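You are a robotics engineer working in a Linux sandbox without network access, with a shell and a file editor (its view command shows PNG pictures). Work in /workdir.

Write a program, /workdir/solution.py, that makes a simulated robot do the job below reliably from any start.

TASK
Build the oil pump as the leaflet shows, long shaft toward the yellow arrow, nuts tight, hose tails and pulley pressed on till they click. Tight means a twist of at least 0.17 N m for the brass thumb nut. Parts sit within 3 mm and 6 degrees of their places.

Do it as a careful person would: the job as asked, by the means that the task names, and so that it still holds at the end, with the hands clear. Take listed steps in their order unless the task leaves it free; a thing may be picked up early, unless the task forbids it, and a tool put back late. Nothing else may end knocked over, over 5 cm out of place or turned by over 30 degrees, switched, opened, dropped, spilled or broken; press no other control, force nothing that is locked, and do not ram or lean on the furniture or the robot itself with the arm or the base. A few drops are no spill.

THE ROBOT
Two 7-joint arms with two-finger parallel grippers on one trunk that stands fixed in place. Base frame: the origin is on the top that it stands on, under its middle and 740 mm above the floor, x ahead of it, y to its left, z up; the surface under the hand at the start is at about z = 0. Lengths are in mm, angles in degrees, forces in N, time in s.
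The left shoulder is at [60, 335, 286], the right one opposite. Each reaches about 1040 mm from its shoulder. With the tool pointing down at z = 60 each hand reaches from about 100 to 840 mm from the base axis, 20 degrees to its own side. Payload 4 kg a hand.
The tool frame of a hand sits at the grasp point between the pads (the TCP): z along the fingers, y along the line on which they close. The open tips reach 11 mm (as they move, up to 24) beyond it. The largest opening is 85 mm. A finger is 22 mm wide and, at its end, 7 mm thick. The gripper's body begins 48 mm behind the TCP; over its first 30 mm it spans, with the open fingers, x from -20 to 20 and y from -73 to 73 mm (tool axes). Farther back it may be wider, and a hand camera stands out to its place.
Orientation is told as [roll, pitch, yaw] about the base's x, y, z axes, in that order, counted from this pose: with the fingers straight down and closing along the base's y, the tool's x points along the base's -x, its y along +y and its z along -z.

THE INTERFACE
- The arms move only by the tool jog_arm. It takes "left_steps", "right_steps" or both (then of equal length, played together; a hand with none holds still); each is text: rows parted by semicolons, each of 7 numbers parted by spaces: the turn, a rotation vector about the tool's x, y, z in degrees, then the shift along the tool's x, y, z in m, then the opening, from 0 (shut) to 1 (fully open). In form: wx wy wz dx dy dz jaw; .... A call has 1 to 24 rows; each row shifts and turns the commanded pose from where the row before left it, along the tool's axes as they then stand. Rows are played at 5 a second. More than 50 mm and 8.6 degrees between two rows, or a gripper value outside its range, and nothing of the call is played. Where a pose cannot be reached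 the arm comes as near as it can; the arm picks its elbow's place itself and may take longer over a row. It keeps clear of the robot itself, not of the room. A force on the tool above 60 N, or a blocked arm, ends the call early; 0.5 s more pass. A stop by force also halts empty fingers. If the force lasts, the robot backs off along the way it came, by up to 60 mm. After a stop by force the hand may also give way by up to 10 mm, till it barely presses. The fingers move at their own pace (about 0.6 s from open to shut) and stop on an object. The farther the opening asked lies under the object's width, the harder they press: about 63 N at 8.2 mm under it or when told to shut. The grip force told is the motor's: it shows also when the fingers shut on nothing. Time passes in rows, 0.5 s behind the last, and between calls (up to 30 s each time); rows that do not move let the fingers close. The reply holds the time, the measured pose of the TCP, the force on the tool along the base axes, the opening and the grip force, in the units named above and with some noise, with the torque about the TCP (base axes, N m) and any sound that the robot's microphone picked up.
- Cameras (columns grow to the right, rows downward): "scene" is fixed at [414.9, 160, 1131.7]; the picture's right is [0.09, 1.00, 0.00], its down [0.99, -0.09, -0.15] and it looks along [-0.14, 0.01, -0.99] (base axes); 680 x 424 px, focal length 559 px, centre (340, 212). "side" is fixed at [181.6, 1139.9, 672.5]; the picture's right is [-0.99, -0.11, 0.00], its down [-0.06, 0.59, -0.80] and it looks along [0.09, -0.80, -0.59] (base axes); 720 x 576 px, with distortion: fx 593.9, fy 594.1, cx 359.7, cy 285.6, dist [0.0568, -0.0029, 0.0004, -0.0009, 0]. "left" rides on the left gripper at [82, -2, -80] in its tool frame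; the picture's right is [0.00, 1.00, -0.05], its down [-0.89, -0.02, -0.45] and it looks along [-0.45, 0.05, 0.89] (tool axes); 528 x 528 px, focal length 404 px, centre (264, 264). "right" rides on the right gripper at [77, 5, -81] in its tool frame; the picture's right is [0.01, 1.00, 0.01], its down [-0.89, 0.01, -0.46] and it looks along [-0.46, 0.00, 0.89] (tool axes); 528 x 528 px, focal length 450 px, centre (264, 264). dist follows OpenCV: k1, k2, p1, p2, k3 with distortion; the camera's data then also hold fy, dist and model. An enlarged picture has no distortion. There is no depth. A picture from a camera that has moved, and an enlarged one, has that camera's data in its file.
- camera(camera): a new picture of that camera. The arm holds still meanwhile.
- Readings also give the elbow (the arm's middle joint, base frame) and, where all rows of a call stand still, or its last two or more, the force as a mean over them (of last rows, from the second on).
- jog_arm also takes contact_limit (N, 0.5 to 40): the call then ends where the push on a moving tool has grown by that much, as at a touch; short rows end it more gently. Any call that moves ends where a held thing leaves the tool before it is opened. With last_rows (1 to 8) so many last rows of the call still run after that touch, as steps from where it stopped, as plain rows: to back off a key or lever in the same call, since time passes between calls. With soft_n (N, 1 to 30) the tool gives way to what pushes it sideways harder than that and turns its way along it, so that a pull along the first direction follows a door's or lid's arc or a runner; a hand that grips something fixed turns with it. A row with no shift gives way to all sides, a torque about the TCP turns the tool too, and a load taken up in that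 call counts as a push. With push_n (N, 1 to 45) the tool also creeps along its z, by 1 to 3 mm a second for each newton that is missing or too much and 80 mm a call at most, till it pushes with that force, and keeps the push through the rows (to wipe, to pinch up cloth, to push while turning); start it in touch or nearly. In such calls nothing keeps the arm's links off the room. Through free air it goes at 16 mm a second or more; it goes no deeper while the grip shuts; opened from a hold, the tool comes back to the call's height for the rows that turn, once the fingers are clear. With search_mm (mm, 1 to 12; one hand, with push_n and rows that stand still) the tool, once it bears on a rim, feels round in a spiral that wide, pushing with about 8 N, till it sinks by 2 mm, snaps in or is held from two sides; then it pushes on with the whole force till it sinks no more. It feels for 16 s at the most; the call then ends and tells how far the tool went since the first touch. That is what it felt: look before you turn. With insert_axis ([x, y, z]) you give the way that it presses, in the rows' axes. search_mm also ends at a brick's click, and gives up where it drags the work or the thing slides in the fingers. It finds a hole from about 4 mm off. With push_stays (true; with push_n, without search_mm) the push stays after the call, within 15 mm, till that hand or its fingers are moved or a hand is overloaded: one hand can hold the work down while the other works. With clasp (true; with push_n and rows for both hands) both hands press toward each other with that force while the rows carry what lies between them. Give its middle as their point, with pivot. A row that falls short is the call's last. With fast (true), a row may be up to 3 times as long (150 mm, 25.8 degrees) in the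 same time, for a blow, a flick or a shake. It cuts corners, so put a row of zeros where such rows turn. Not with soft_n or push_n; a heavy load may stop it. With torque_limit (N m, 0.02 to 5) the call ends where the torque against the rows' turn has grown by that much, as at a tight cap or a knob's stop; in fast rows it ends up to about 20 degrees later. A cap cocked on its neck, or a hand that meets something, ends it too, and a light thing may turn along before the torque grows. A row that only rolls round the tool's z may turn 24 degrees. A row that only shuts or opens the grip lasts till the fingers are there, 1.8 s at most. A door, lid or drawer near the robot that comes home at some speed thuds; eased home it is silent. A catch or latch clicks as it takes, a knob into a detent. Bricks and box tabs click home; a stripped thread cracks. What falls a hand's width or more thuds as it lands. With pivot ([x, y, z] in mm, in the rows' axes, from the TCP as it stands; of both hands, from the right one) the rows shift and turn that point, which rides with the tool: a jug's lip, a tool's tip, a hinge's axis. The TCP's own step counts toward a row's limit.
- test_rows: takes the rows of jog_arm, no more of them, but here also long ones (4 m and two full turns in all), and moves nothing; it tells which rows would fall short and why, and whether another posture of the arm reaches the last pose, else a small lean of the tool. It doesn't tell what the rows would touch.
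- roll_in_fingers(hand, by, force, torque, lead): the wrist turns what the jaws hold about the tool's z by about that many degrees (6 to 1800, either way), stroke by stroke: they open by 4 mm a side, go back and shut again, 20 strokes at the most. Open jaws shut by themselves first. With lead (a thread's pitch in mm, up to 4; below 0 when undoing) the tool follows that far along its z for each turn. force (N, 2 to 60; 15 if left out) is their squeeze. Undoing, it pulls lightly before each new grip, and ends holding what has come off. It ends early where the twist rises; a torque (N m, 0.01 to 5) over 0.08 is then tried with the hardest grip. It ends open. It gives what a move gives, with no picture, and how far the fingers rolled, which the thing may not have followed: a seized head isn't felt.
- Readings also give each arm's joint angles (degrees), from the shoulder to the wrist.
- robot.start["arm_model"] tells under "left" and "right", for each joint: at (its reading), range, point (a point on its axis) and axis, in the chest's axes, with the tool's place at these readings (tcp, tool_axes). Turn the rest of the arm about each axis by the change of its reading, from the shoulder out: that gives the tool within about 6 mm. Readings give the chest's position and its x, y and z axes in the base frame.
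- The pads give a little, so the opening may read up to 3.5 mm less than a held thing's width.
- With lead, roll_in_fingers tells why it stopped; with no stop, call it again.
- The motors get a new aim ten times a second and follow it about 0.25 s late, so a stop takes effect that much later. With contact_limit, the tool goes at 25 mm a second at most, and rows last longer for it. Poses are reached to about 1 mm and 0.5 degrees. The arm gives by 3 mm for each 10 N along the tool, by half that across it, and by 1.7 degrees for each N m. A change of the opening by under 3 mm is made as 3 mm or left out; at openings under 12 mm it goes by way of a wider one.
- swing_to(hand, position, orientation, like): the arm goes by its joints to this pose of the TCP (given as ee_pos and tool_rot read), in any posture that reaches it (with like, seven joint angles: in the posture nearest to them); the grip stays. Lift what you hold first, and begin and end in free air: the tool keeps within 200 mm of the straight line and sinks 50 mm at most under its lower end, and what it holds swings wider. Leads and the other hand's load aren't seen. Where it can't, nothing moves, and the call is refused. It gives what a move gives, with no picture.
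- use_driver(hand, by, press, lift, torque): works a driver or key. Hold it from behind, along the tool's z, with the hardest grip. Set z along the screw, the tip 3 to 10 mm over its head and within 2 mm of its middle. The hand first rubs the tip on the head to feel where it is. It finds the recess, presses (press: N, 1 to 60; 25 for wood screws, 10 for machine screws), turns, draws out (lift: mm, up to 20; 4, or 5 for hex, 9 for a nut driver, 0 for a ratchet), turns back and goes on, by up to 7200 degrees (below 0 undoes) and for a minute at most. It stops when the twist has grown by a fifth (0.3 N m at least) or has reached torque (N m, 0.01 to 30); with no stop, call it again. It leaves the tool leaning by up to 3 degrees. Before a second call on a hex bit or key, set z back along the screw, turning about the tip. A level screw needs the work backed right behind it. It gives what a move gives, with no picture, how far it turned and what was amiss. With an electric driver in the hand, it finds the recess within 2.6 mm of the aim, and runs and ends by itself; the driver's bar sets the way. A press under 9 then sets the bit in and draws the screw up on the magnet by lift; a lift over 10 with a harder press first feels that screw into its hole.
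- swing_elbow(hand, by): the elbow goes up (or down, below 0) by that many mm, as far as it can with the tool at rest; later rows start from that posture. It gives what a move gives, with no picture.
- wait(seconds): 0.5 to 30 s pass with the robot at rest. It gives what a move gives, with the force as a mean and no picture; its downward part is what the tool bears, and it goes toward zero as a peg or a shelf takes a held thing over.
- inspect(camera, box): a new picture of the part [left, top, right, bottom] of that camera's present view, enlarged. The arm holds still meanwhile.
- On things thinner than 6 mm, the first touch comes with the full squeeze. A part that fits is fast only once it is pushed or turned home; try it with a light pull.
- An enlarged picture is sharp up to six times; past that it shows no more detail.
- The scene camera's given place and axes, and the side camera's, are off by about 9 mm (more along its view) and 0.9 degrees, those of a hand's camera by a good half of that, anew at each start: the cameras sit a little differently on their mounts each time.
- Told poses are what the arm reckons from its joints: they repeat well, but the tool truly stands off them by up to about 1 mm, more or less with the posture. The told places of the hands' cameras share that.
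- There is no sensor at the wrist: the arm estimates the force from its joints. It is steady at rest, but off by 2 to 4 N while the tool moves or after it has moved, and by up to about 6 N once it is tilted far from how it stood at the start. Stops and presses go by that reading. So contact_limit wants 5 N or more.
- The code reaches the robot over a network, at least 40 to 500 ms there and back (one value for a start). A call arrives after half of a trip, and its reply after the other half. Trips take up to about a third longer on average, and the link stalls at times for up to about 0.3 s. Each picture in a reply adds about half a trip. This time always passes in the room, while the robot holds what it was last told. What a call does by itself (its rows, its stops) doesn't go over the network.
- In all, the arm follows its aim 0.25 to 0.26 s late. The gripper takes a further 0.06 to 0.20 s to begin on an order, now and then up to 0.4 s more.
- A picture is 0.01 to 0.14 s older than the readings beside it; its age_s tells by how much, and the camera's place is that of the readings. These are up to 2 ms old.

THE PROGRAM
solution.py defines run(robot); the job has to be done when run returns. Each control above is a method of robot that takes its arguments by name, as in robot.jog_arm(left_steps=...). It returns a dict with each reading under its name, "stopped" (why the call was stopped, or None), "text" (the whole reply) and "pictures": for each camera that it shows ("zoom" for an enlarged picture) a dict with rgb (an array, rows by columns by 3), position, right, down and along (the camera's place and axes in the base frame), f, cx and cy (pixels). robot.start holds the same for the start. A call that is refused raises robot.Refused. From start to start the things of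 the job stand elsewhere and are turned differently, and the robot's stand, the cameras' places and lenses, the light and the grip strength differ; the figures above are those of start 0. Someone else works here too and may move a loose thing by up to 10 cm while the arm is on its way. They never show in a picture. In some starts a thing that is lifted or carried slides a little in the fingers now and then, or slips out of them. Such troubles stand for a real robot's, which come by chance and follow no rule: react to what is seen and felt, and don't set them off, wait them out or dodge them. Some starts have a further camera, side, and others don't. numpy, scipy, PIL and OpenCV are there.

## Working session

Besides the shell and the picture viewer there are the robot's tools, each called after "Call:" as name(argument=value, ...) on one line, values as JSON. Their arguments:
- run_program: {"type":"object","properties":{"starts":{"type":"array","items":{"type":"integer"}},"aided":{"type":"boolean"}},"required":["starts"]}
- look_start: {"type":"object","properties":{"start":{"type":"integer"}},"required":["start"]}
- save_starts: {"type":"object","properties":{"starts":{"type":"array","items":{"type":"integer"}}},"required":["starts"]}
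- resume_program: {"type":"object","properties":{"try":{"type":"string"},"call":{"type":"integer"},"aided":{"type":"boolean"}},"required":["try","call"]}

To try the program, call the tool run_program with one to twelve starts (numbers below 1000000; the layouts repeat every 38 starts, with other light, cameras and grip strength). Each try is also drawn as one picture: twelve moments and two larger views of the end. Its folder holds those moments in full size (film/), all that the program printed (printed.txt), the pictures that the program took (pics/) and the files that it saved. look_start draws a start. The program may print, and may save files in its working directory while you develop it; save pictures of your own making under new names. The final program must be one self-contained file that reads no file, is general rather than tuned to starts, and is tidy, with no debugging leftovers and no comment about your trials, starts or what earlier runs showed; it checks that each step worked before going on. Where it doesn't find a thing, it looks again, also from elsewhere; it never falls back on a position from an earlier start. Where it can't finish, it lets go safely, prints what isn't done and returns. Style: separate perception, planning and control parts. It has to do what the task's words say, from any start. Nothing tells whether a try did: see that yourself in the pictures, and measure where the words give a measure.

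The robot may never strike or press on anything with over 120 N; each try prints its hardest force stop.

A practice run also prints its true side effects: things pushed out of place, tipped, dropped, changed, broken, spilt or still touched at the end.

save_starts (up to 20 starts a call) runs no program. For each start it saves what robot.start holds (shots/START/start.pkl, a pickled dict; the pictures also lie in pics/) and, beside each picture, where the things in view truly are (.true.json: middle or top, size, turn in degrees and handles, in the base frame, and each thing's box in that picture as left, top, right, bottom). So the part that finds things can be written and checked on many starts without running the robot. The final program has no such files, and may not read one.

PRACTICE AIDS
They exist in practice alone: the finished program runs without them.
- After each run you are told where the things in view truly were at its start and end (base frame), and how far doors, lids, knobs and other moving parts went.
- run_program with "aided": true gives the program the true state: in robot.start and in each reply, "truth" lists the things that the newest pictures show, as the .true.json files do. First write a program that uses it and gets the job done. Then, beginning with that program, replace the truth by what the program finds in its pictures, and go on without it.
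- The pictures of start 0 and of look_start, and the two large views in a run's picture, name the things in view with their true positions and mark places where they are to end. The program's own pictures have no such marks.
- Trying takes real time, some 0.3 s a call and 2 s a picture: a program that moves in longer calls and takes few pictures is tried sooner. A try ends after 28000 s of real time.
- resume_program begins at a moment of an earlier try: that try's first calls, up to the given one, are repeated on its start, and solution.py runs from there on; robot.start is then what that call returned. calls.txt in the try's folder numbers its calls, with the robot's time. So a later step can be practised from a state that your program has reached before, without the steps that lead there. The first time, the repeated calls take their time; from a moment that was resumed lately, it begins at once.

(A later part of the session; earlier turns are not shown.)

View /workdir/v/a.png

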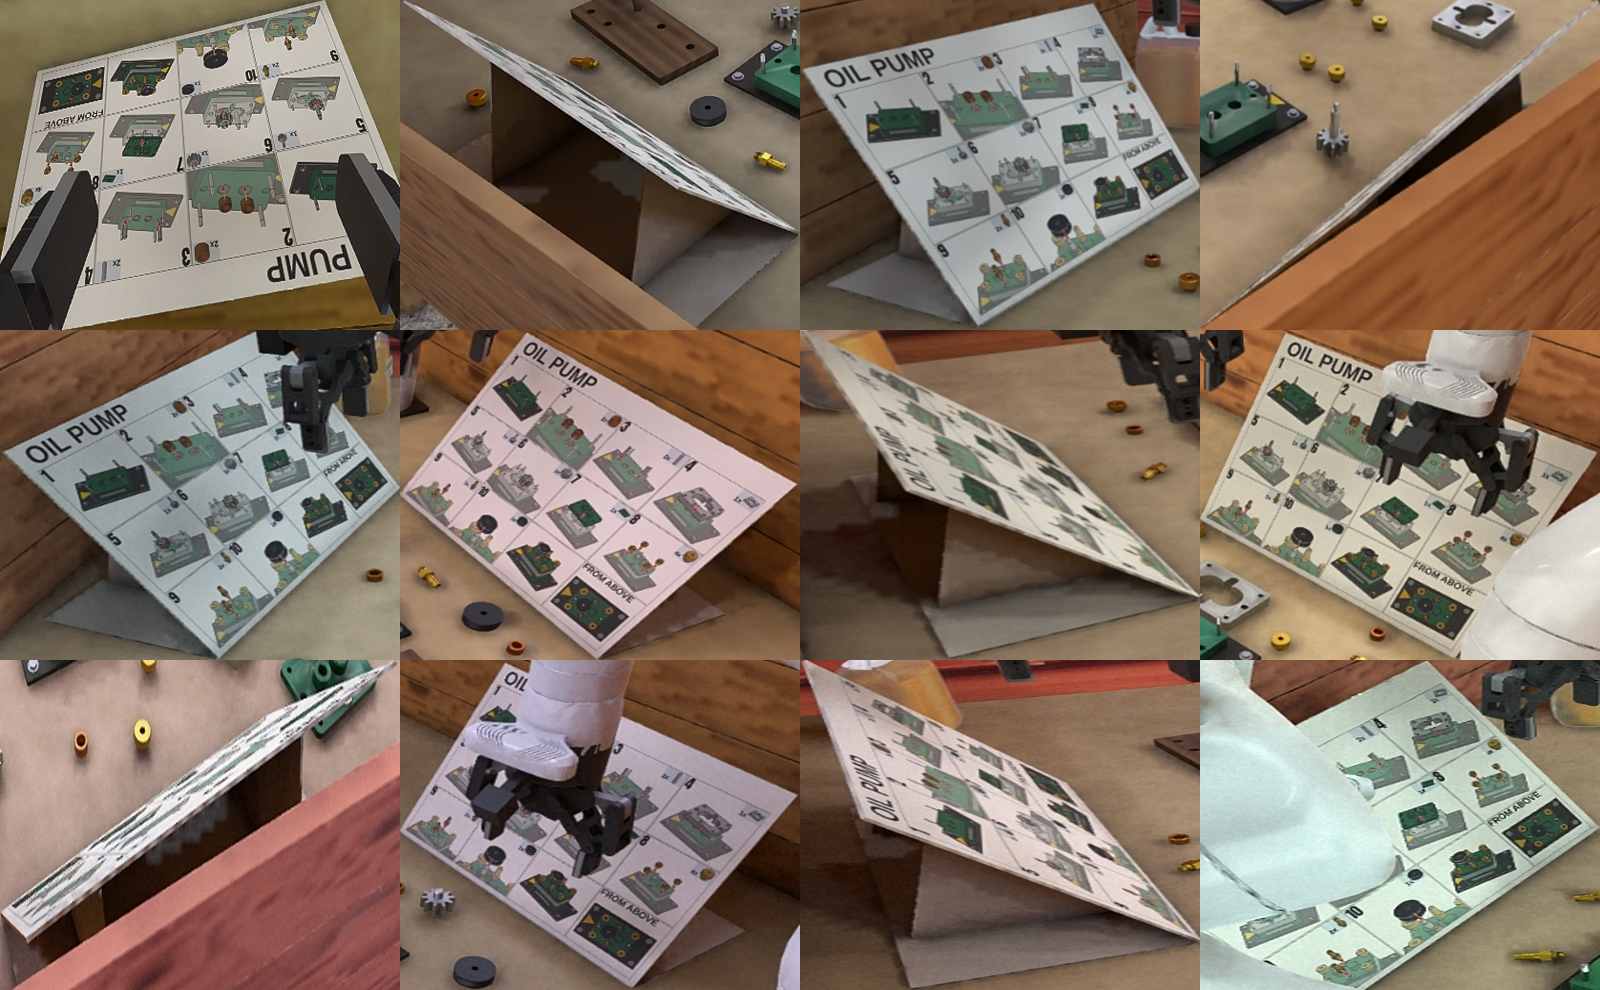

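```bash
cd /workdir && cat src/00_head.py src/10_shape.py && sed -n 1,202p src/15_parts.py
```

```text
"""Builds the gear oil pump of the leaflet with two arms.

Units are millimetres, degrees and newtons.  A pose is a 4 x 4 matrix.
Layout of the file: geometry, part models, perception, planning, control, the job.
"""
import contextlib
import copy
import functools
import itertools
from dataclasses import dataclass

import cv2
import numpy as np
from scipy import ndimage
from scipy.optimize import least_squares
from scipy.spatial.transform import Rotation

# ======================================================================================
# Geometry
# ======================================================================================

X, Y, Z = np.eye(3)
HANDS = ("left", "right")
TOOL_DOWN = np.diag([-1.0, 1.0, -1.0])


def rating(option):
    """The cost or merit at the head of a tuple."""
    return option[0]


def unit(v):
    v = np.asarray(v, float)
    return v / np.maximum(np.linalg.norm(v, axis=-1, keepdims=True), 1e-12)


def wrap(angle, period=360.0):
    return (angle + period / 2) % period - period / 2


def heading(v):
    return np.degrees(np.arctan2(v[1], v[0]))


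def level(angle):
    """The level unit vector(s) with this heading."""
    a = np.radians(angle)
    return np.stack([np.cos(a), np.sin(a), np.zeros_like(a)], axis=-1)


def angle_between(a, b):
    return np.degrees(np.arccos(np.clip(unit(a) @ unit(b), -1, 1)))


def turn(axis, angle=None):
    """Rotation matrix about an axis, or of a rotation vector given in degrees."""
    vector = np.asarray(axis, float) if angle is None else unit(axis) * angle
    return cv2.Rodrigues(np.radians(vector))[0]


def turn_vector(rotation):
    return Rotation.from_matrix(rotation).as_rotvec(degrees=True)


def turn_onto(a, b):
    """The shortest rotation that takes direction a to direction b."""
    axis = np.cross(a, b)
    if np.linalg.norm(axis) < 1e-9:
        axis = np.cross(a, X if abs(a[0]) < 0.9 else Y)
    return turn(axis, angle_between(a, b))


def leans(*tilts):
    """No rotation, and those that tip the vertical by these angles to eight sides."""
    return [np.eye(3)] + [turn(level(angle) * tilt) for tilt in tilts for angle in range(0, 360, 45)]


def pose(position=(0, 0, 0), rotation=None):
    result = np.eye(4)
    result[:3, 3] = position
    if rotation is not None:
        result[:3, :3] = rotation
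    return result


def inverse(frame):
    rotation = frame[:3, :3].T
    return pose(-rotation @ frame[:3, 3], rotation)


def apply(frame, points):
    return np.asarray(points, float) @ frame[:3, :3].T + frame[:3, 3]


def shifted(frame, offset):
    return pose(frame[:3, 3] + offset, frame[:3, :3])


def spun(tool, centre, angle):
    """A pose turned about the vertical through a point."""
    return pose(centre, turn(Z * angle)) @ shifted(tool, -centre)


def nudge(change):
    """The pose for three shifts and a rotation vector."""
    return pose(change[:3], turn(change[3:6]))


def gap(a, b):
    """Distance and angle between two poses."""
    cosine = (np.trace(a[:3, :3].T @ b[:3, :3]) - 1) / 2
    return np.linalg.norm(a[:3, 3] - b[:3, 3]), np.degrees(np.arccos(np.clip(cosine, -1, 1)))


def blend(a, b, share):
    rotation = a[:3, :3] @ turn(turn_vector(a[:3, :3].T @ b[:3, :3]) * share)
    return pose(a[:3, 3] + share * (b[:3, 3] - a[:3, 3]), rotation)


# ======================================================================================
# Models: convex solids and the edges that a camera sees on them
# ======================================================================================

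def circle(radius, z, at=(0, 0), count=None):
    count = count or int(np.clip(4 * radius, 16, 48))
    return level(np.arange(count) * 360 / count) * radius + (*at, z)


def rectangle(half_x, half_y, z, rounding=0.0):
    """Corners of a level rectangle, anticlockwise."""
    arc = np.linspace(0, 90, 5) if rounding else np.zeros(1)
    return np.vstack([level(90 * k + arc) * rounding + (sx * (half_x - rounding), sy * (half_y - rounding), z)
                      for k, (sx, sy) in enumerate(((1, 1), (-1, 1), (-1, -1), (1, -1)))])


class Shape:
    """A rigid thing in its own frame, at nominal size."""

    def __init__(self, spacing=1.5):
        self.spacing = spacing
        self.edges = np.zeros((0, 6))     # point and tangent
        self.cones = np.zeros((0, 5))     # axis x and y, height, radius, slope: round faces, for their outlines
        self.planes = np.zeros((0, 4))    # outward normal and offset, solid by solid
        self.firsts = []                  # each solid's first plane
        self.skin = np.zeros((0, 3))      # the solids' corners
        self.rims = []                    # each solid's first corner

    def ring(self, radius, z, at=(0, 0), keep=None):
        points = circle(radius, z, at)
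        rows = np.hstack([points, unit(np.cross(Z, points - (*at, z)))])
        self.edges = np.vstack([self.edges, rows if keep is None else rows[keep(points)]])

    def line(self, *corners):
        for a, b in itertools.pairwise(np.array(corners, float)):
            count = max(1, round(np.linalg.norm(b - a) / self.spacing))
            points = a + np.outer((np.arange(count) + 0.5) / count, b - a)
            self.edges = np.vstack([self.edges, np.hstack([points, np.tile(unit(b - a), (count, 1))])])

    def loop(self, corners):
        self.line(*corners, corners[0])

    def solid(self, lower, upper):
        """A convex solid between two level, anticlockwise polygons with parallel sides."""
        normals = unit(np.cross(np.roll(lower, -1, 0) - lower, upper - lower))
        sides = np.column_stack([normals, (normals * lower).sum(1)])
        self.firsts.append(len(self.planes))
        self.rims.append(len(self.skin))
        self.planes = np.vstack([self.planes, sides, (0, 0, -1, -lower[0, 2]), (0, 0, 1, upper[0, 2])])
        self.skin = np.vstack([self.skin, lower, upper])

    def prism(self, corners, top):
        self.solid(corners, corners * (1, 1, 0) + Z * top)

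    def revolve(self, profile, at=(0, 0), rings=True):
        """A turned body, from (radius, height) pairs in rising order."""
        for radius, z in profile if rings else ():
            self.ring(radius, z, at)
        for (r0, z0), (r1, z1) in itertools.pairwise(profile):
            if z1 > z0:
                self.solid(circle(r0, z0, at, 16), circle(r1, z1, at, 16))
                count = max(1, round((z1 - z0) / self.spacing))
                rows = [(*at, z0 + t * (z1 - z0), r0 + t * (r1 - r0), (r1 - r0) / (z1 - z0))
                        for t in (np.arange(count) + 0.5) / count]
                self.cones = np.vstack([self.cones, rows])

    def include(self, other, frame):
        """Adds another shape, standing upright at this pose."""
        rotation = frame[:3, :3].T
        normals = other.planes[:, :3] @ rotation
        self.firsts += [len(self.planes) + first for first in other.firsts]
        self.rims += [len(self.skin) + first for first in other.rims]
        self.planes = np.vstack([self.planes, np.column_stack([normals, other.planes[:, 3] + normals @ frame[:3, 3]])])
        self.edges = np.vstack([self.edges,
                                np.hstack([apply(frame, other.edges[:, :3]), other.edges[:, 3:] @ rotation])])
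        self.cones = np.vstack([self.cones, np.hstack([apply(frame, other.cones[:, :3]), other.cones[:, 3:]])])
        self.skin = np.vstack([self.skin, apply(frame, other.skin)])

    def outline(self, eye):
        """Rows of point and tangent: the edges and the round faces' outlines that show from the eye."""
        rows = [self.edges]
        centre, radius, slope = self.cones[:, :3], self.cones[:, 3], self.cones[:, 4]
        sight = eye - centre
        cosine = (radius + slope * sight[:, 2]) / np.maximum(np.hypot(sight[:, 0], sight[:, 1]), 1e-6)
        for side in (-1, 1):
            outward = level(heading(sight.T) + side * np.degrees(np.arccos(np.clip(cosine, -1, 1))))
            grazing = np.hstack([centre + outward * radius[:, None], unit(Z + outward * slope[:, None])])
            rows.append(grazing[abs(cosine) < 0.95])
        rows = np.vstack(rows)
        return rows[~self.hides(rows[:, :3], eye)]

    def hides(self, points, eye, grow=-0.08):
        """Which points have one of the solids, grown by so much, between them and the eye."""
        normals = self.planes[:, :3].T.astype(np.float32)
        room = (self.planes[:, 3] + grow).astype(np.float32) - points.astype(np.float32) @ normals
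        speed = (eye - points).astype(np.float32) @ normals + np.float32(1e-9)
        crossing = room / speed
        enter = np.maximum.reduceat(np.where(speed < 0, crossing, 0), self.firsts, axis=1)
        leave = np.minimum.reduceat(np.where(speed > 0, crossing, 1), self.firsts, axis=1)
        return (enter < leave).any(1)

    def distance(self, points):
        """A lower bound of each point's distance from the solids; negative inside."""
        beyond = points @ self.planes[:, :3].T - self.planes[:, 3]
        return np.maximum.reduceat(beyond, self.firsts, axis=1).min(1)

    def surface(self):
        """Points spread over the rims and edges, one to a cell of 3 mm."""
        points = np.vstack([self.skin, self.edges[:, :3]])
        return points[np.unique(np.rint(points / 3), axis=0, return_index=True)[1]]

    def middle(self):
        return (self.skin.min(0) + self.skin.max(0)) / 2

    def reach(self):
        return np.linalg.norm(self.skin - self.middle, axis=1).max()


@dataclass(eq=False)
class Body:
    """A shape somewhere in the world."""
    kind: str
    pose: np.ndarray
    scale: float = 1.0
    score: float = 0.0
    shape: Shape = None
    lead: float = 0.0         # how much better it suits the pictures than a thing of another kind

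    def __post_init__(self):
        self.shape = self.shape or SHAPES[self.kind]

    def at(self, new_pose):
        return Body(self.kind, new_pose, self.scale, self.score, self.shape)

    def world(self, points):
        return apply(self.pose, np.asarray(points, float) * self.scale)

    def local(self, points):
        return (np.asarray(points, float) - self.pose[:3, 3]) @ self.pose[:3, :3] / self.scale

    @property
    def middle(self):
        return self.world(self.shape.middle)

    @property
    def axis(self):
        return self.pose[:3, 2]

    @property
    def reach(self):
        return self.shape.reach * self.scale

    @property
    def skin(self):
        return self.world(self.shape.skin)

    def distance(self, points):
        return self.shape.distance(self.local(points)) * self.scale

    def clearance(self, other):
        return min(self.distance(other.world(other.shape.surface)).min(),
                   other.distance(self.world(self.shape.surface)).min())

    def hides(self, points, eye, grow=-0.08):
        return self.shape.hides(self.local(points), self.local(eye), grow)


# The pump's frame: origin in the middle of the base's top face, x toward the yellow arrow.
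# A loose part's frame: origin in the middle of its underside, z up as it sits in the pump.
SHAFTS = ((18, 0), (-18, 0))
DOWELS = ((52, 0), (-52, 0))
STUDS = ((50, 34), (-50, -34), (50, -34), (-50, 34))
PORTS = ((0, 32), (0, -32))
BASE_HEIGHT, PLATE_HEIGHT, STUD_TOP = 33.0, 6.0, 41.0
CASE_TOP, COVER_TOP, PORT_TOP = 20.0, 30.0, 33.0
GEARS, TOOTH_PITCH = ("long gear", "short gear"), 36.0
BLOCK_HEIGHT, BLOCK_SOCKET = 18.0, 13.0


def arrow_shape():
    shape, plate = Shape(4.0), PLATE_HEIGHT - BASE_HEIGHT
    corners = np.array([(67.6, 0, plate), (98.7, -18.5, plate), (98.7, 18.5, plate)])
    shape.prism(corners, plate + 1)
    shape.loop(corners + 1.8 * Z)
    return shape


def bolts_shape():
    """The base's studs, and the bolts that hold its plate down."""
    shape, plate = Shape(4.0), PLATE_HEIGHT - BASE_HEIGHT
    for at in STUDS:
        shape.revolve([(3, 0), (3, STUD_TOP - 1)], at, rings=False)
        shape.ring(2, STUD_TOP, at)
        bolt = np.sign(at) * (90, 43)
        shape.ring(8.55, plate + 2.8, bolt)
        shape.prism(circle(8.5, plate, bolt, 12), plate + 2.8)
        shape.prism(circle(6, plate, bolt, 12), plate + 7)
    return shape


def base_shape():
    shape, plate = Shape(4.0), PLATE_HEIGHT - BASE_HEIGHT
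    shape.prism(rectangle(105, 58, -BASE_HEIGHT), plate)
    shape.loop(rectangle(105, 58, plate))
    shape.prism(rectangle(61, 45, plate, 8), 0)
    shape.loop(rectangle(61.1, 45.1, 0, 8))
    for radius, places in ((10.15, SHAFTS), (5.05, DOWELS)):
        for at in places:
            shape.ring(radius, 0, at)
    shape.include(arrow_shape(), pose())
    shape.include(bolts_shape(), pose())
    return shape


def block_shape():
    shape = Shape(5.0)
    shape.prism(rectangle(115, 52, 0), BLOCK_HEIGHT)
    shape.loop(rectangle(115, 52, BLOCK_HEIGHT))
    shape.loop(rectangle(115, 52, 0))
    return shape


def turned_shape(profile, bore=None):
    shape = Shape()
    shape.revolve(profile)
    for _, z in (profile[0], profile[-1]) if bore else ():
        shape.ring(bore, z)
    return shape


def gear_shape(upper_shaft):
    shape, bottom, top = Shape(), 13.0, 32.85
    shape.revolve([(4.8, 0), (6, 1.2), (6, bottom)])
    shape.revolve([(13.6, bottom), (13.6, top)], rings=False)
    shape.revolve([(6, top)] + upper_shaft)
    face = np.array([(13.5, -1.58, 0), (17, -1.97, 0), (19.2, -1.32, 0), (21.14, 0, 0)])
    flank = np.array([(13.2, -2.33, 0), (17, -2.72, 0), (19.4, -2.07, 0), (21.6, -0.7, 0)])
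    face, flank = np.vstack([face, face[-2::-1] * (1, -1, 1)]), np.vstack([flank, flank[::-1] * (1, -1, 1)])
    for z in (bottom, top):
        shape.ring(13.6, z, keep=lambda p: abs(wrap(heading(p.T), TOOTH_PITCH)) > 10)
    for angle in np.arange(0, 360, TOOTH_PITCH):
        spin = turn(Z, angle).T
        shape.prism(flank @ spin + Z * (bottom + 1), top - 1)
        for z in (bottom, top):
            shape.line(*(face @ spin + Z * z))
        for corner in flank[3:5] @ spin:
            shape.line(corner + Z * (bottom + 1), corner + Z * (top - 1))
    return shape


def flange_shape(height):
    """The outline and the holes that the case and the cover share."""
    shape = Shape(4.0)
    shape.prism(rectangle(61, 45, 0, 8), height)
    for z in (0, height):
        shape.loop(rectangle(61, 45, z, 8))
        for radius, places in ((3.65, STUDS), (5.2, DOWELS)):
            for at in places:
                shape.ring(radius, z, at)
    return shape


def case_shape():
    shape = flange_shape(CASE_TOP)
    slot = np.array([(7.1, 21, 0), (7.1, 35.3, 0), (2.9, 39.2, 0), (-2.9, 39.2, 0), (-7.1, 35.3, 0), (-7.1, 21, 0)])
    for z, side in itertools.product((0, CASE_TOP), (1, -1)):
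        shape.ring(22.75, z, (18 * side, 0), keep=lambda p: p[:, 0] * side > 7.5)
        shape.line(*(slot * side + Z * z))
    return shape


def cover_shape():
    shape = flange_shape(10)
    for at in SHAFTS:
        shape.revolve([(12.9, 10), (12.9, 25), (12.1, 25.8)], at)
        shape.ring(6.4, 0, at)
    shape.ring(6.4, 25.8, SHAFTS[0])
    for at in PORTS:
        shape.revolve([(10.4, 10), (10.4, 12.6)], at)
        shape.ring(6.4, 13, at)
    return shape


def tail_shape():
    shape = Shape()
    shape.revolve([(4.2, 0), (5.5, 1.45), (5.5, 4.05), (5.5, 5.95), (5.5, 11)])
    hexagon = circle(17 / np.sqrt(3), 11, count=6) @ turn(Z, 30).T
    shape.prism(hexagon, 20)
    shape.loop(hexagon)
    shape.loop(hexagon + Z * 9)
    for corner in hexagon:
        shape.line(corner, corner + Z * 9)
    shape.revolve([(5.12, 20)] + [(r, z) for z in (24.9, 30.9, 36.9) for r in (5.12, 6.47)] + [(5.12, 42.4)])
    shape.ring(3.95, 42.4)
    return shape


SHAPES = {
    "base": base_shape(),
    "arrow": arrow_shape(),
    "bolts": bolts_shape(),
    "block": block_shape(),
    "bush": turned_shape([(9.2, 0), (10, 0.8), (10, 13.1), (9.2, 13.9)], bore=7.0),
    "dowel": turned_shape([(3.7, 0), (5, 1.3), (5, 40.7), (3.7, 42)]),
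    "case": case_shape(),
    "long gear": gear_shape([(6, 73.45), (5.55, 73.9), (4, 73.9), (4, 84.9), (2.9, 86)]),
    "short gear": gear_shape([(6, 44.7), (4.8, 45.9)]),
    "cover": cover_shape(),
    "nut": turned_shape([(7.25, 0), (7.8, 0.55), (7.8, 9.7), (12.5, 9.7), (12.5, 20.05), (11.65, 20.9)], bore=4.1),
    "hose tail": tail_shape(),
    "pulley": turned_shape([(24, 0), (24, 3), (17.5, 7), (17.5, 9), (24, 13), (24, 16)], bore=4.2),
}


@dataclass(frozen=True)
class Pinch:
    """A place to grip, in the part's frame.  The fingers stay on this side of the height `floor`."""
    point: tuple
    width: float
    floor: float
    across: tuple = None      # the closing direction; None on a round part
    most_tilt: float = 60.0
    shoulder: float = 0.0     # radius of what sticks out under the floor
    surcharge: float = 0.0


@dataclass(frozen=True)
class Part:
    name: str
    period: float             # turn about its axis after which it is the same; 0 if round
    reversible: bool          # the same upside down
    pinches: tuple
    places: tuple             # where it goes in the pump
    home: float               # height of its underside when it is seated
    mouth: float              # and when it first meets what guides it
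    crowns: tuple             # points on its top to press on, in its own frame
    fit: str                  # "loose", "tight", "snap" or "thread"

    @property
    def release(self):
        """The height down to which the fingers can take it."""
        return max(self.home, 1 - self.pinches[0].floor)


def end_to_end(length):
    """The pinch for a part that lies where the fingers cannot get beside it."""
    return Pinch((0, 0, length / 2), length, -np.inf, (0, 0, 1), 45, surcharge=50)


GEAR_TEETH = Pinch((0, 0, 23), 43, -np.inf, surcharge=50)
CASE_WALLS = tuple([Pinch((x, y, 12), 25.1, 4, (0, 1, 0), 15) for x in (18, -18) for y in (32.45, -32.45)]
                   + [Pinch((x, 0, 12), 23.1, 4, (1, 0, 0), 15) for x in (49.45, -49.45)])

# In the leaflet's order.
PARTS = {
    "bush": Part("bronze bush", 0, True,
                 (Pinch((0, 0, 11.5), 20, 7), Pinch((0, 0, 9), 20, 1.5, surcharge=90), end_to_end(13.9)),
                 SHAFTS, -13.9, 0, ((0, 0, 13.9),), "tight"),
    "dowel": Part("dowel pin", 0, True, (Pinch((0, 0, 34), 10, 16), end_to_end(42)),
                  DOWELS, -14, 0, ((0, 0, 42),), "tight"),
    "case": Part("gear case", 180, True, CASE_WALLS,
                 ((0, 0),), 0, STUD_TOP, ((20, 32, 20), (-20, -32, 20)), "loose"),
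    "long gear": Part("long shaft gear", TOOTH_PITCH, False,
                      (Pinch((0, 0, 48), 12, 37, shoulder=22), Pinch((0, 0, 64), 12, 37, shoulder=22, surcharge=10),
                       GEAR_TEETH),
                      SHAFTS[:1], -13, CASE_TOP - 13, ((0, 0, 86),), "loose"),
    "short gear": Part("short shaft gear", TOOTH_PITCH, True,
                       (Pinch((0, 0, 41), 12, 34.5, shoulder=22), GEAR_TEETH, end_to_end(45.9)),
                       SHAFTS[1:], -13, CASE_TOP - 13, ((0, 0, 45.9),), "loose"),
```

```bash
cd /workdir && sed -n 274,290p src/15_parts.py && cat src/20_view.py src/22_bench.py src/25_fit.py
```

```text
    foot.loop(rectangle(96, 26, 110) - 28 * X)
    pole.solid(circle(20, 110, (-12, 0), 8), circle(20, 850, (-160, 0), 8))
    pole.line((8, 0, 110), (-140, 0, 850))
    return [Body("robot", pose(), shape=shape) for shape in (foot, pole)]


def column(shoulder):
    """The part of an arm that stands still."""
    shape = Shape()
    shape.prism(rectangle(52, 52, -12), 3)
    shape.revolve([(48, 3), (48, 60), (48, 120), (50, 180), (62, 240), (62, 335)])
    return Body("robot", pose(shoulder * (1, 1, 0)), shape=shape)


# ======================================================================================
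# Perception
# ======================================================================================

class View:
    """A picture with its camera.  `told` is the reported camera pose, `pose` the corrected one."""

    def __init__(self, picture, correction=None):
        self.rgb = np.ascontiguousarray(picture["rgb"], np.uint8)
        self.f = float(picture["f"])
        self.centre = np.array([picture["cx"], picture["cy"]], float) - 0.5
        self.radial = float(picture["dist"][0]) if picture.get("dist") is not None else 0.0
        u, _, vt = np.linalg.svd(np.column_stack([picture[k] for k in ("right", "down", "along")]))
        self.told = pose(picture["position"], u @ vt)
        self.pose = self.told if correction is None else self.told @ correction
        self.usable = np.ones(self.rgb.shape[:2], bool)
        self._smooth = {}

    @property
    def eye(self):
        return self.pose[:3, 3]

    def seen_from(self, camera):
        """The same picture with another camera pose."""
        other = copy.copy(self)
        other.pose = camera
        return other

    def marked(self, mask):
        """The same view with a mask's outline made plain."""
        other = copy.copy(self)
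        other.rgb, other._smooth = self.rgb.copy(), {}
        other.rgb[mask, 2] = 255
        return other

    def project(self, points):
        local = (np.asarray(points, float) - self.eye) @ self.pose[:3, :3]
        flat = local[..., :2] / np.maximum(local[..., 2:], 1.0)
        if self.radial:
            flat = flat * (1 + self.radial * np.minimum((flat ** 2).sum(-1, keepdims=True), 1.0))
        return self.centre + self.f * flat

    def rays(self, pixels):
        flat = (np.asarray(pixels, float) - self.centre) / self.f
        return np.concatenate([flat, np.ones_like(flat[..., :1])], -1) @ self.pose[:3, :3].T

    def pixels(self, step=1):
        rows, columns = self.usable.shape
        return np.stack(np.meshgrid(np.arange(0, columns, step), np.arange(0, rows, step)), -1)

    def at_height(self, pixels, z):
        """The points at height z that these pixels show."""
        rays = self.rays(pixels)
        return self.eye + rays * (z - self.eye[2]) / np.minimum(rays[..., 2:], -1e-3)

    def pixels_per_mm(self, point):
        return self.f / max((np.asarray(point) - self.eye) @ self.pose[:3, 2], 1.0)

    def shows(self, pixels, margin=1):
        """Which pixels lie inside the picture and are not covered by the robot."""
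        rows, columns = self.usable.shape
        u, v = pixels[..., 0], pixels[..., 1]
        inside = (u >= margin) & (v >= margin) & (u <= columns - 1 - margin) & (v <= rows - 1 - margin)
        return inside & self.usable[np.clip(v + 0.5, 0, rows - 1).astype(int),
                                    np.clip(u + 0.5, 0, columns - 1).astype(int)]

    def cover(self, bodies, margin=0.0):
        """The mask of the pixels that these bodies, grown by a margin in mm, cover."""
        mask = np.zeros(self.usable.shape, np.uint8)
        for body in bodies:
            pixels = np.clip(self.project(body.skin), -2e4, 2e4)
            stroke = round(2 * margin * min(self.pixels_per_mm(body.middle), 40))
            for corners in np.split(np.rint(pixels).astype(np.int32), body.shape.rims[1:]):
                hull = cv2.convexHull(corners)
                cv2.fillConvexPoly(mask, hull, 1)
                if stroke:
                    cv2.polylines(mask, [hull], True, 1, stroke)
        return mask.astype(bool)

    def hide_spheres(self, centres, radii):
        mask = np.ones(self.usable.shape, np.uint8)
        for centre, radius in zip(centres, radii):
            if (centre - self.eye) @ self.pose[:3, 2] > 2 * radius:
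                pixel = np.rint(self.project(centre)).astype(int).tolist()
                cv2.circle(mask, pixel, int(radius * self.pixels_per_mm(centre)), 0, -1)
        self.usable = self.usable & mask.astype(bool)

    def smooth(self, sigma):
        """The blurred picture on a square-root scale, which evens out edges in light and shade."""
        if sigma not in self._smooth:
            self._smooth[sigma] = cv2.GaussianBlur(16 * np.sqrt(self.rgb.astype(np.float32) + 8), (0, 0), sigma)
        return self._smooth[sigma]


def sample(image, pixels):
    """Interpolated values of an image at an array of pixels, shaped (rows, columns, 2)."""
    return cv2.remap(image, pixels.astype(np.float32), None, cv2.INTER_LINEAR, borderMode=cv2.BORDER_REPLICATE)


def stitched(wide, tiles):
    """A wide view at twice its size, sharpened with enlarged views from the same place."""
    view = copy.copy(wide)
    view.rgb = cv2.resize(wide.rgb, None, fx=2, fy=2, interpolation=cv2.INTER_CUBIC)
    view.f, view.centre = 2 * wide.f, 2 * wide.centre + 0.5
    view.usable, view._smooth = np.ones(view.rgb.shape[:2], bool), {}
    far = view.eye + 1e4 * view.rays(view.pixels())
    total, weights = 0.01 * view.rgb.astype(np.float32), 0.01
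    for tile in tiles:
        pixels = tile.project(far)
        weight = np.clip(np.minimum(pixels, np.array(tile.usable.shape[::-1]) - 1 - pixels).min(-1) / 12, 0, 1)
        patch = sample(tile.rgb, pixels)
        exposure = view.rgb[weight > 0].mean(0) / patch[weight > 0].mean(0)
        total, weights = total + patch * exposure * weight[..., None], weights + weight[..., None]
    view.rgb = np.clip(np.rint(total / weights), 0, 255).astype(np.uint8)
    return view


class Grid:
    """Square cells over the part of the base plane that the arms can reach."""

    def __init__(self, cell):
        self.cell = cell
        self.corner = np.array([-250.0, -1100.0])
        x, y = np.arange(-250, 1200, cell), np.arange(-1100, 1100, cell)
        self.xy = np.stack(np.meshgrid(x, y, indexing="ij"), -1).astype(float)
        self.shape = self.xy.shape[:2]

    def points(self, z):
        return np.concatenate([self.xy, np.full(self.shape + (1,), float(z))], -1)

    def index(self, points):
        cells = np.rint((np.asarray(points)[..., :2] - self.corner) / self.cell).astype(int)
        return np.clip(cells[..., 0], 0, self.shape[0] - 1), np.clip(cells[..., 1], 0, self.shape[1] - 1)


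def is_green(rgb):
    r, g, b = np.moveaxis(np.asarray(rgb, np.float32), -1, 0)
    return (g > 1.18 * r + 4) & (g > 0.92 * b)


def is_yellow(rgb):
    r, g, b = np.moveaxis(np.asarray(rgb, np.float32), -1, 0)
    return (r > 100) & (r > 0.9 * g) & (g > 0.62 * r) & (b < 0.56 * g)


def spot_pump(views):
    """Rough (score, x, y, heading) of the green base on its black plate with the yellow arrow."""
    grid = Grid(5.0)
    evidence = np.zeros(grid.shape + (3,), np.float32)
    for view in views:
        value = view.rgb.max(-1)
        dark = (value < 0.45 * np.median(value)) & (np.ptp(view.rgb, axis=-1) < 22)
        layers = ((is_green(view.rgb), 25), (dark, 2), (is_yellow(view.rgb), 2))
        for k, (mask, z) in enumerate(layers):
            pixels = view.project(grid.points(z))
            seen = sample(mask.astype(np.float32), pixels) * view.shows(pixels)
            evidence[..., k] = np.maximum(evidence[..., k], seen)
    span = np.arange(-26, 27) * grid.cell
    dx, dy = np.meshgrid(span, span, indexing="ij")
    best = (0.0, 0.0, 0.0, 0.0)
    for yaw in range(0, 360, 10):
        c, s, _ = level(yaw)
        u, v = dx * c + dy * s, dy * c - dx * s
        block = (abs(u) < 58) & (abs(v) < 43)
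        plate = (abs(u) < 100) & (abs(v) < 55) & (abs(u) > 62)
        arrow = np.hypot(u - 85, v) < 18
        score = np.ones(grid.shape, np.float32)
        for k, kernel in enumerate((block, plate & ~arrow, arrow)):
            score *= cv2.filter2D(evidence[..., k], -1, (kernel / kernel.sum()).astype(np.float32))
        cell = np.unravel_index(score.argmax(), score.shape)
        best = max(best, (float(score[cell]), *grid.xy[cell], float(yaw)))
    return best


def disc(radius):
    return cv2.getStructuringElement(cv2.MORPH_ELLIPSE, (2 * max(1, round(radius)) + 1,) * 2)


def morph(mask, operation, radius):
    return cv2.morphologyEx(mask.astype(np.uint8), operation, disc(radius)).astype(bool)


def tint(logs):
    """Red and blue against green, from the logarithms of a colour."""
    return logs[..., ::2] - logs[..., 1:2]


def bare_bench(view, likely):
    """Masks of the smooth, evenly coloured bench top: what looks like it, and what surely is.

    `likely` are points that mostly lie on it.
    """
    logs = np.log(cv2.GaussianBlur(view.rgb.astype(np.float32), (0, 0), 1.3) + 10)
    slope = np.sqrt(sum(cv2.Sobel(logs, cv2.CV_32F, *order, scale=1 / 8) ** 2 for order in ((1, 0), (0, 1))).sum(-1))
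    pixels = view.project(likely)
    u, v = np.rint(pixels[view.shows(pixels)]).astype(int).T
    if len(u) < 120:
        return np.zeros_like(view.usable), np.zeros_like(view.usable)
    hue = tint(logs) - np.median(tint(logs[v, u]), axis=0)
    even = (slope < np.clip(3.5 * np.percentile(slope[v, u], 40), 0.025, 0.045)) & (np.linalg.norm(hue, axis=-1) < 0.24)
    labels, count = ndimage.label(morph(even & view.usable, cv2.MORPH_OPEN, 2))
    sure = np.bincount(labels[v, u], minlength=count + 1) > max(120, 0.25 * len(u))
    sure[0] = False
    area = np.bincount(labels.ravel()) / view.pixels_per_mm(likely[view.shows(pixels)].mean(0)) ** 2
    means = np.array([ndimage.mean(layer, labels, np.arange(count + 1))
                      for layer in (hue[..., 0], hue[..., 1], logs[..., 1])])
    red, blue, light = means - means[:, [np.argmax(area * sure)]]
    alike = (abs(red + blue) < 0.045) & (red - blue < 0.12) & (blue - red < 0.06) & (area > 2500) & sure.any()
    alike &= np.where(area > 4e4, abs(light) < 0.7, (light > -0.35) & (light < 0.1))      # paper is lighter and bluer
    greyer = cv2.GaussianBlur(hue[..., 1] - hue[..., 0], (0, 0), 3) > 0.08
    return (sure | alike)[labels] & (labels > 0), sure[labels] & ~greyer


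class Relief:
    """How high whatever stands on the bench can be at most: every line of sight to bare bench is free."""
    CELL = 10.0
    TOP = 500.0           # this high means a wall, or unknown
    TALLEST = 300.0       # of things that stand on the bench

    def __init__(self, centre):
        self.grid = Grid(self.CELL)
        self.height = np.full(self.grid.shape, self.TOP)
        self.from_pump = np.linalg.norm(self.grid.xy - centre[:2], axis=-1)
        self.bench = self.from_pump < 120
        self._room = None

    @property
    def bare(self):
        return self.bench & (self.height == 0)

    def likely_bench(self, z):
        return self.grid.points(z)[self.bare if self.bare.sum() > 500 else abs(self.from_pump - 180) < 60]

    def widen(self, view, top, z):
        """Takes a mask of the bench top into the bench's outline."""
        pixels = view.project(self.grid.points(z))
        seen = view.shows(pixels) & (sample(top.astype(np.float32), pixels) > 0.5)
        hull = cv2.convexHull(np.argwhere(self.bench | morph(seen, cv2.MORPH_ERODE, 2))[:, ::-1].astype(np.int32))
        self.bench = cv2.fillConvexPoly(np.zeros(self.grid.shape, np.uint8), hull, 1).astype(bool)

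    def carve(self, view, free, z, doubt):
        """Lowers the relief to the lines of sight through the free pixels, less a rim of `doubt` mm."""
        density = view.f / np.linalg.norm(view.at_height(view.centre, z) - view.eye)
        free = morph(morph(free, cv2.MORPH_CLOSE, 15 * density), cv2.MORPH_ERODE, doubt * density)
        for height in np.arange(0, min(self.TOP, view.eye[2] - z - 20), self.CELL):
            cells = np.nonzero(self.height > height)
            pixels = view.project(np.column_stack([self.grid.xy[cells], np.full(len(cells[0]), z + height)]))
            seen = view.shows(pixels)
            u, v = np.rint(pixels[seen]).astype(int).T
            seen[seen] = free[v, u]
            self.height[cells[0][seen], cells[1][seen]] = height
        inland = self.bench | ndimage.binary_closing(self.height == 0, disc(18))
        self.height[inland] = np.minimum(self.height[inland], self.TALLEST)
        self._room = None

    def lower(self, centres, radii, heights):
        for centre, radius, height in zip(centres, radii, heights):
            under = np.linalg.norm(self.grid.xy - centre[:2], axis=-1) < radius
            self.height[under] = np.minimum(self.height[under], max(height, 0))
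        self._room = None

    def room(self, points):
        """The distance from each point to the relief; negative inside it."""
        if self._room is None:
            solid = self.height[..., None] > np.arange(0, self.TOP, self.CELL) + self.CELL / 2
            outside, inside = (ndimage.distance_transform_edt(mask) for mask in (~solid, solid))
            self._room = (outside - np.minimum(inside, 6)) * self.CELL
        layers = np.clip(np.rint(points[..., 2] / self.CELL), 0, self._room.shape[2] - 1).astype(int)
        return self._room[(*self.grid.index(points), layers)]


def visible_edges(body, view, others=()):
    """The body's edge samples, in its own frame, that this view should show."""
    rows = body.shape.outline(body.local(view.eye))
    points = body.world(rows[:, :3])
    across = np.linalg.norm(np.cross(rows[:, 3:] @ body.pose[:3, :3].T, unit(points - view.eye)), axis=1)
    seen = view.shows(view.project(points), 2) & (across > 0.3)
    sight = unit(body.middle - view.eye)
    for other in others:
        offset = other.middle - view.eye
        if seen.any() and np.linalg.norm(np.cross(offset, sight)) < other.reach + body.reach:
            seen[seen] = ~other.hides(points[seen], view.eye)
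    return rows[seen]


def edge_pixels(body, view, rows):
    """Pixels and unit normals of edge samples."""
    pixels = view.project(body.world(rows[:, :3]))
    along = unit(view.project(body.world(rows[:, :3] + 0.2 * rows[:, 3:])) - pixels)
    return pixels, along[:, ::-1] * (1, -1)


def edges_across(view, pixels, normals, reach):
    """Offsets and strengths of the four clearest picture edges on each normal, within `reach` pixels."""
    step = 1.0 if reach < 16 else 2.0
    count = int(reach / step) + 2
    offsets = np.arange(-count, count + 1) * step
    lines = pixels[:, None] + offsets[:, None] * normals[:, None]
    sideways = 1.5 * step * normals[:, None, ::-1] * (1, -1)
    image = view.smooth(0.8 * step)
    left, middle, right = (sample(image, lines + k * sideways) for k in (-1, 0, 1))
    profile = (left + middle + right) / 3
    slope = np.linalg.norm(profile[:, 2:] - profile[:, :-2], axis=-1) / 2
    before, here, after = slope[:, :-2], slope[:, 1:-1], slope[:, 2:]
    askew = np.linalg.norm(right - left, axis=-1)[:, 2:-2] / 3
    strength = np.where((here >= before) & (here > after), np.maximum(here - 1.2 * askew, 0), 0)
    place = offsets[2:-2] + step * 0.5 * (after - before) / np.maximum(2 * here - before - after, 1e-6)
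    order = np.argsort(-strength, axis=1)[:, :4]
    strength = np.take_along_axis(strength, order, 1)
    return np.where(strength > 0, np.take_along_axis(place, order, 1), 1e3), strength


def clarity(strength):
    """How much an edge of this strength counts, from 0 to 1."""
    return strength ** 2 / (strength ** 2 + 3.5 ** 2)


def edge_support(body, view, others=(), tolerance=0.3):
    """The share of the body's expected edges that the picture has, and how many were expected."""
    rows = visible_edges(body, view, others)
    if len(rows) < 6:
        return 0.0, len(rows)
    slack = max(1.0, tolerance * view.pixels_per_mm(body.middle))
    offsets, strength = edges_across(view, *edge_pixels(body, view, rows), 2 * slack)
    return float((clarity(strength) * np.exp(-0.5 * (offsets / slack) ** 4)).max(1).mean()), len(rows)


def fit_edges(arrange, spread, reaches, others=(), begin=None):
    """Finds the parameters at which model edges lie on picture edges.

    `arrange(parameters)` gives (body, view) pairs, `spread` is each parameter's expected
    size, and `reaches` are the search distances in mm of the successive rounds.
    """
    spread = np.asarray(spread, float)
    values = np.zeros(len(spread)) if begin is None else np.array(begin, float)
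    for reach in reaches:
        matches = []
        for body, view in arrange(values):
            rows = visible_edges(body, view, others)
            if len(rows) < 6:
                matches.append(None)
                continue
            pixels, normals = edge_pixels(body, view, rows)
            density = view.pixels_per_mm(body.middle)
            span = max(2.0, reach * density)
            offsets, strength = edges_across(view, pixels, normals, span)
            merit = clarity(strength) * np.sqrt(strength / (strength[:, :1] + 1e-6))
            matches.append((rows[:, :3], pixels, normals / span, offsets / span, merit))
        found = [m for m in matches if m]
        if not found:
            break

        def travel(trial):
            return np.concatenate([((view.project(body.world(m[0])) - m[1]) * m[2]).sum(1)
                                   for (body, view), m in zip(arrange(trial), matches) if m])

        jacobian = np.column_stack([travel(values + step) / 0.01 for step in np.diag(0.01 * spread)])
        offsets, merit = (np.vstack([m[k] for m in found]) for k in (3, 4))
        change = np.zeros(len(spread))
        for width in (0.7, 0.55, 0.45, 0.35, 0.3, 0.25):
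            weights = merit / (1 + ((offsets - (jacobian @ change)[:, None]) / width) ** 2) ** 2
            pick = weights.argmax(1)[:, None]
            weight = np.take_along_axis(weights, pick, 1)[:, 0] / (2 * width) ** 2
            target = np.take_along_axis(offsets, pick, 1)[:, 0]
            change = np.linalg.solve(jacobian.T * weight @ jacobian + np.eye(len(spread)),
                                     jacobian.T @ (weight * target) - values / spread)
        values = values + change * spread
    return values


class EdgeField:
    """Edge strength by direction in a window of a view, for sliding outlines over it."""
    DIRECTIONS = 8

    def __init__(self, view, point, radius, density):
        self.view = view
        native = view.pixels_per_mm(point)
        self.zoom = min(1.5, density / native)
        self.density = native * self.zoom
        half = int(radius * self.density) + 4
        self.origin = view.project(point) - half / self.zoom
        window = np.stack(np.meshgrid(*[np.arange(2 * half + 1)] * 2), -1) / self.zoom + self.origin
        image = sample(view.smooth(max(0.6, round(0.6 / self.zoom, 1))), window)
        gx, gy = (cv2.Sobel(image, cv2.CV_32F, *order, scale=1 / 8) for order in ((1, 0), (0, 1)))
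        xx, yy, xy = (gx * gx).sum(-1), (gy * gy).sum(-1), (gx * gy).sum(-1)
        strength = np.sqrt(np.hypot(xx - yy, 2 * xy))
        crisp = clarity(1.3 * np.maximum(strength - 0.8 * cv2.GaussianBlur(strength, (0, 0), 2.0), 0))
        crisp *= view.shows(window)
        doubled = np.arctan2(2 * xy, xx - yy)
        layers = []
        for k in range(self.DIRECTIONS):
            aligned = crisp * np.maximum(np.cos(doubled - 2 * np.pi * k / self.DIRECTIONS), 0) ** 2
            layers.append(cv2.GaussianBlur(aligned.astype(np.float32), (0, 0), 0.6))
        self.layers = np.array(layers)

    def slide(self, body, distance, others=(), most=140):
        """The body moved, at its height, to where its outline suits the picture best."""
        rows = visible_edges(body, self.view, others)
        if len(rows) < 10:
            return Body(body.kind, body.pose, body.scale, 0.0, body.shape)
        pixels, normals = edge_pixels(body, self.view, rows[::1 + len(rows) // most])
        cells = np.rint((pixels - self.origin) * self.zoom).astype(int)
        bins = np.rint(np.arctan2(normals[:, 1], normals[:, 0]) / np.pi * self.DIRECTIONS).astype(int)
        span, size = int(distance * self.density) + 1, self.layers.shape[1]
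        total = np.zeros((2 * span + 1, 2 * span + 1), np.float32)
        for (u, v), k in zip(cells.tolist(), (bins % self.DIRECTIONS).tolist()):
            if span <= u < size - span and span <= v < size - span:
                total += self.layers[k, v - span:v + span + 1, u - span:u + span + 1]
        shift = (np.array(cv2.minMaxLoc(total)[3]) - span) / self.zoom
        anchor = body.world(rows[:, :3].mean(0))
        moved = self.view.at_height(self.view.project(anchor) + shift, anchor[2])
        return Body(body.kind, shifted(body.pose, moved - anchor), body.scale, total.max() / len(cells), body.shape)
```

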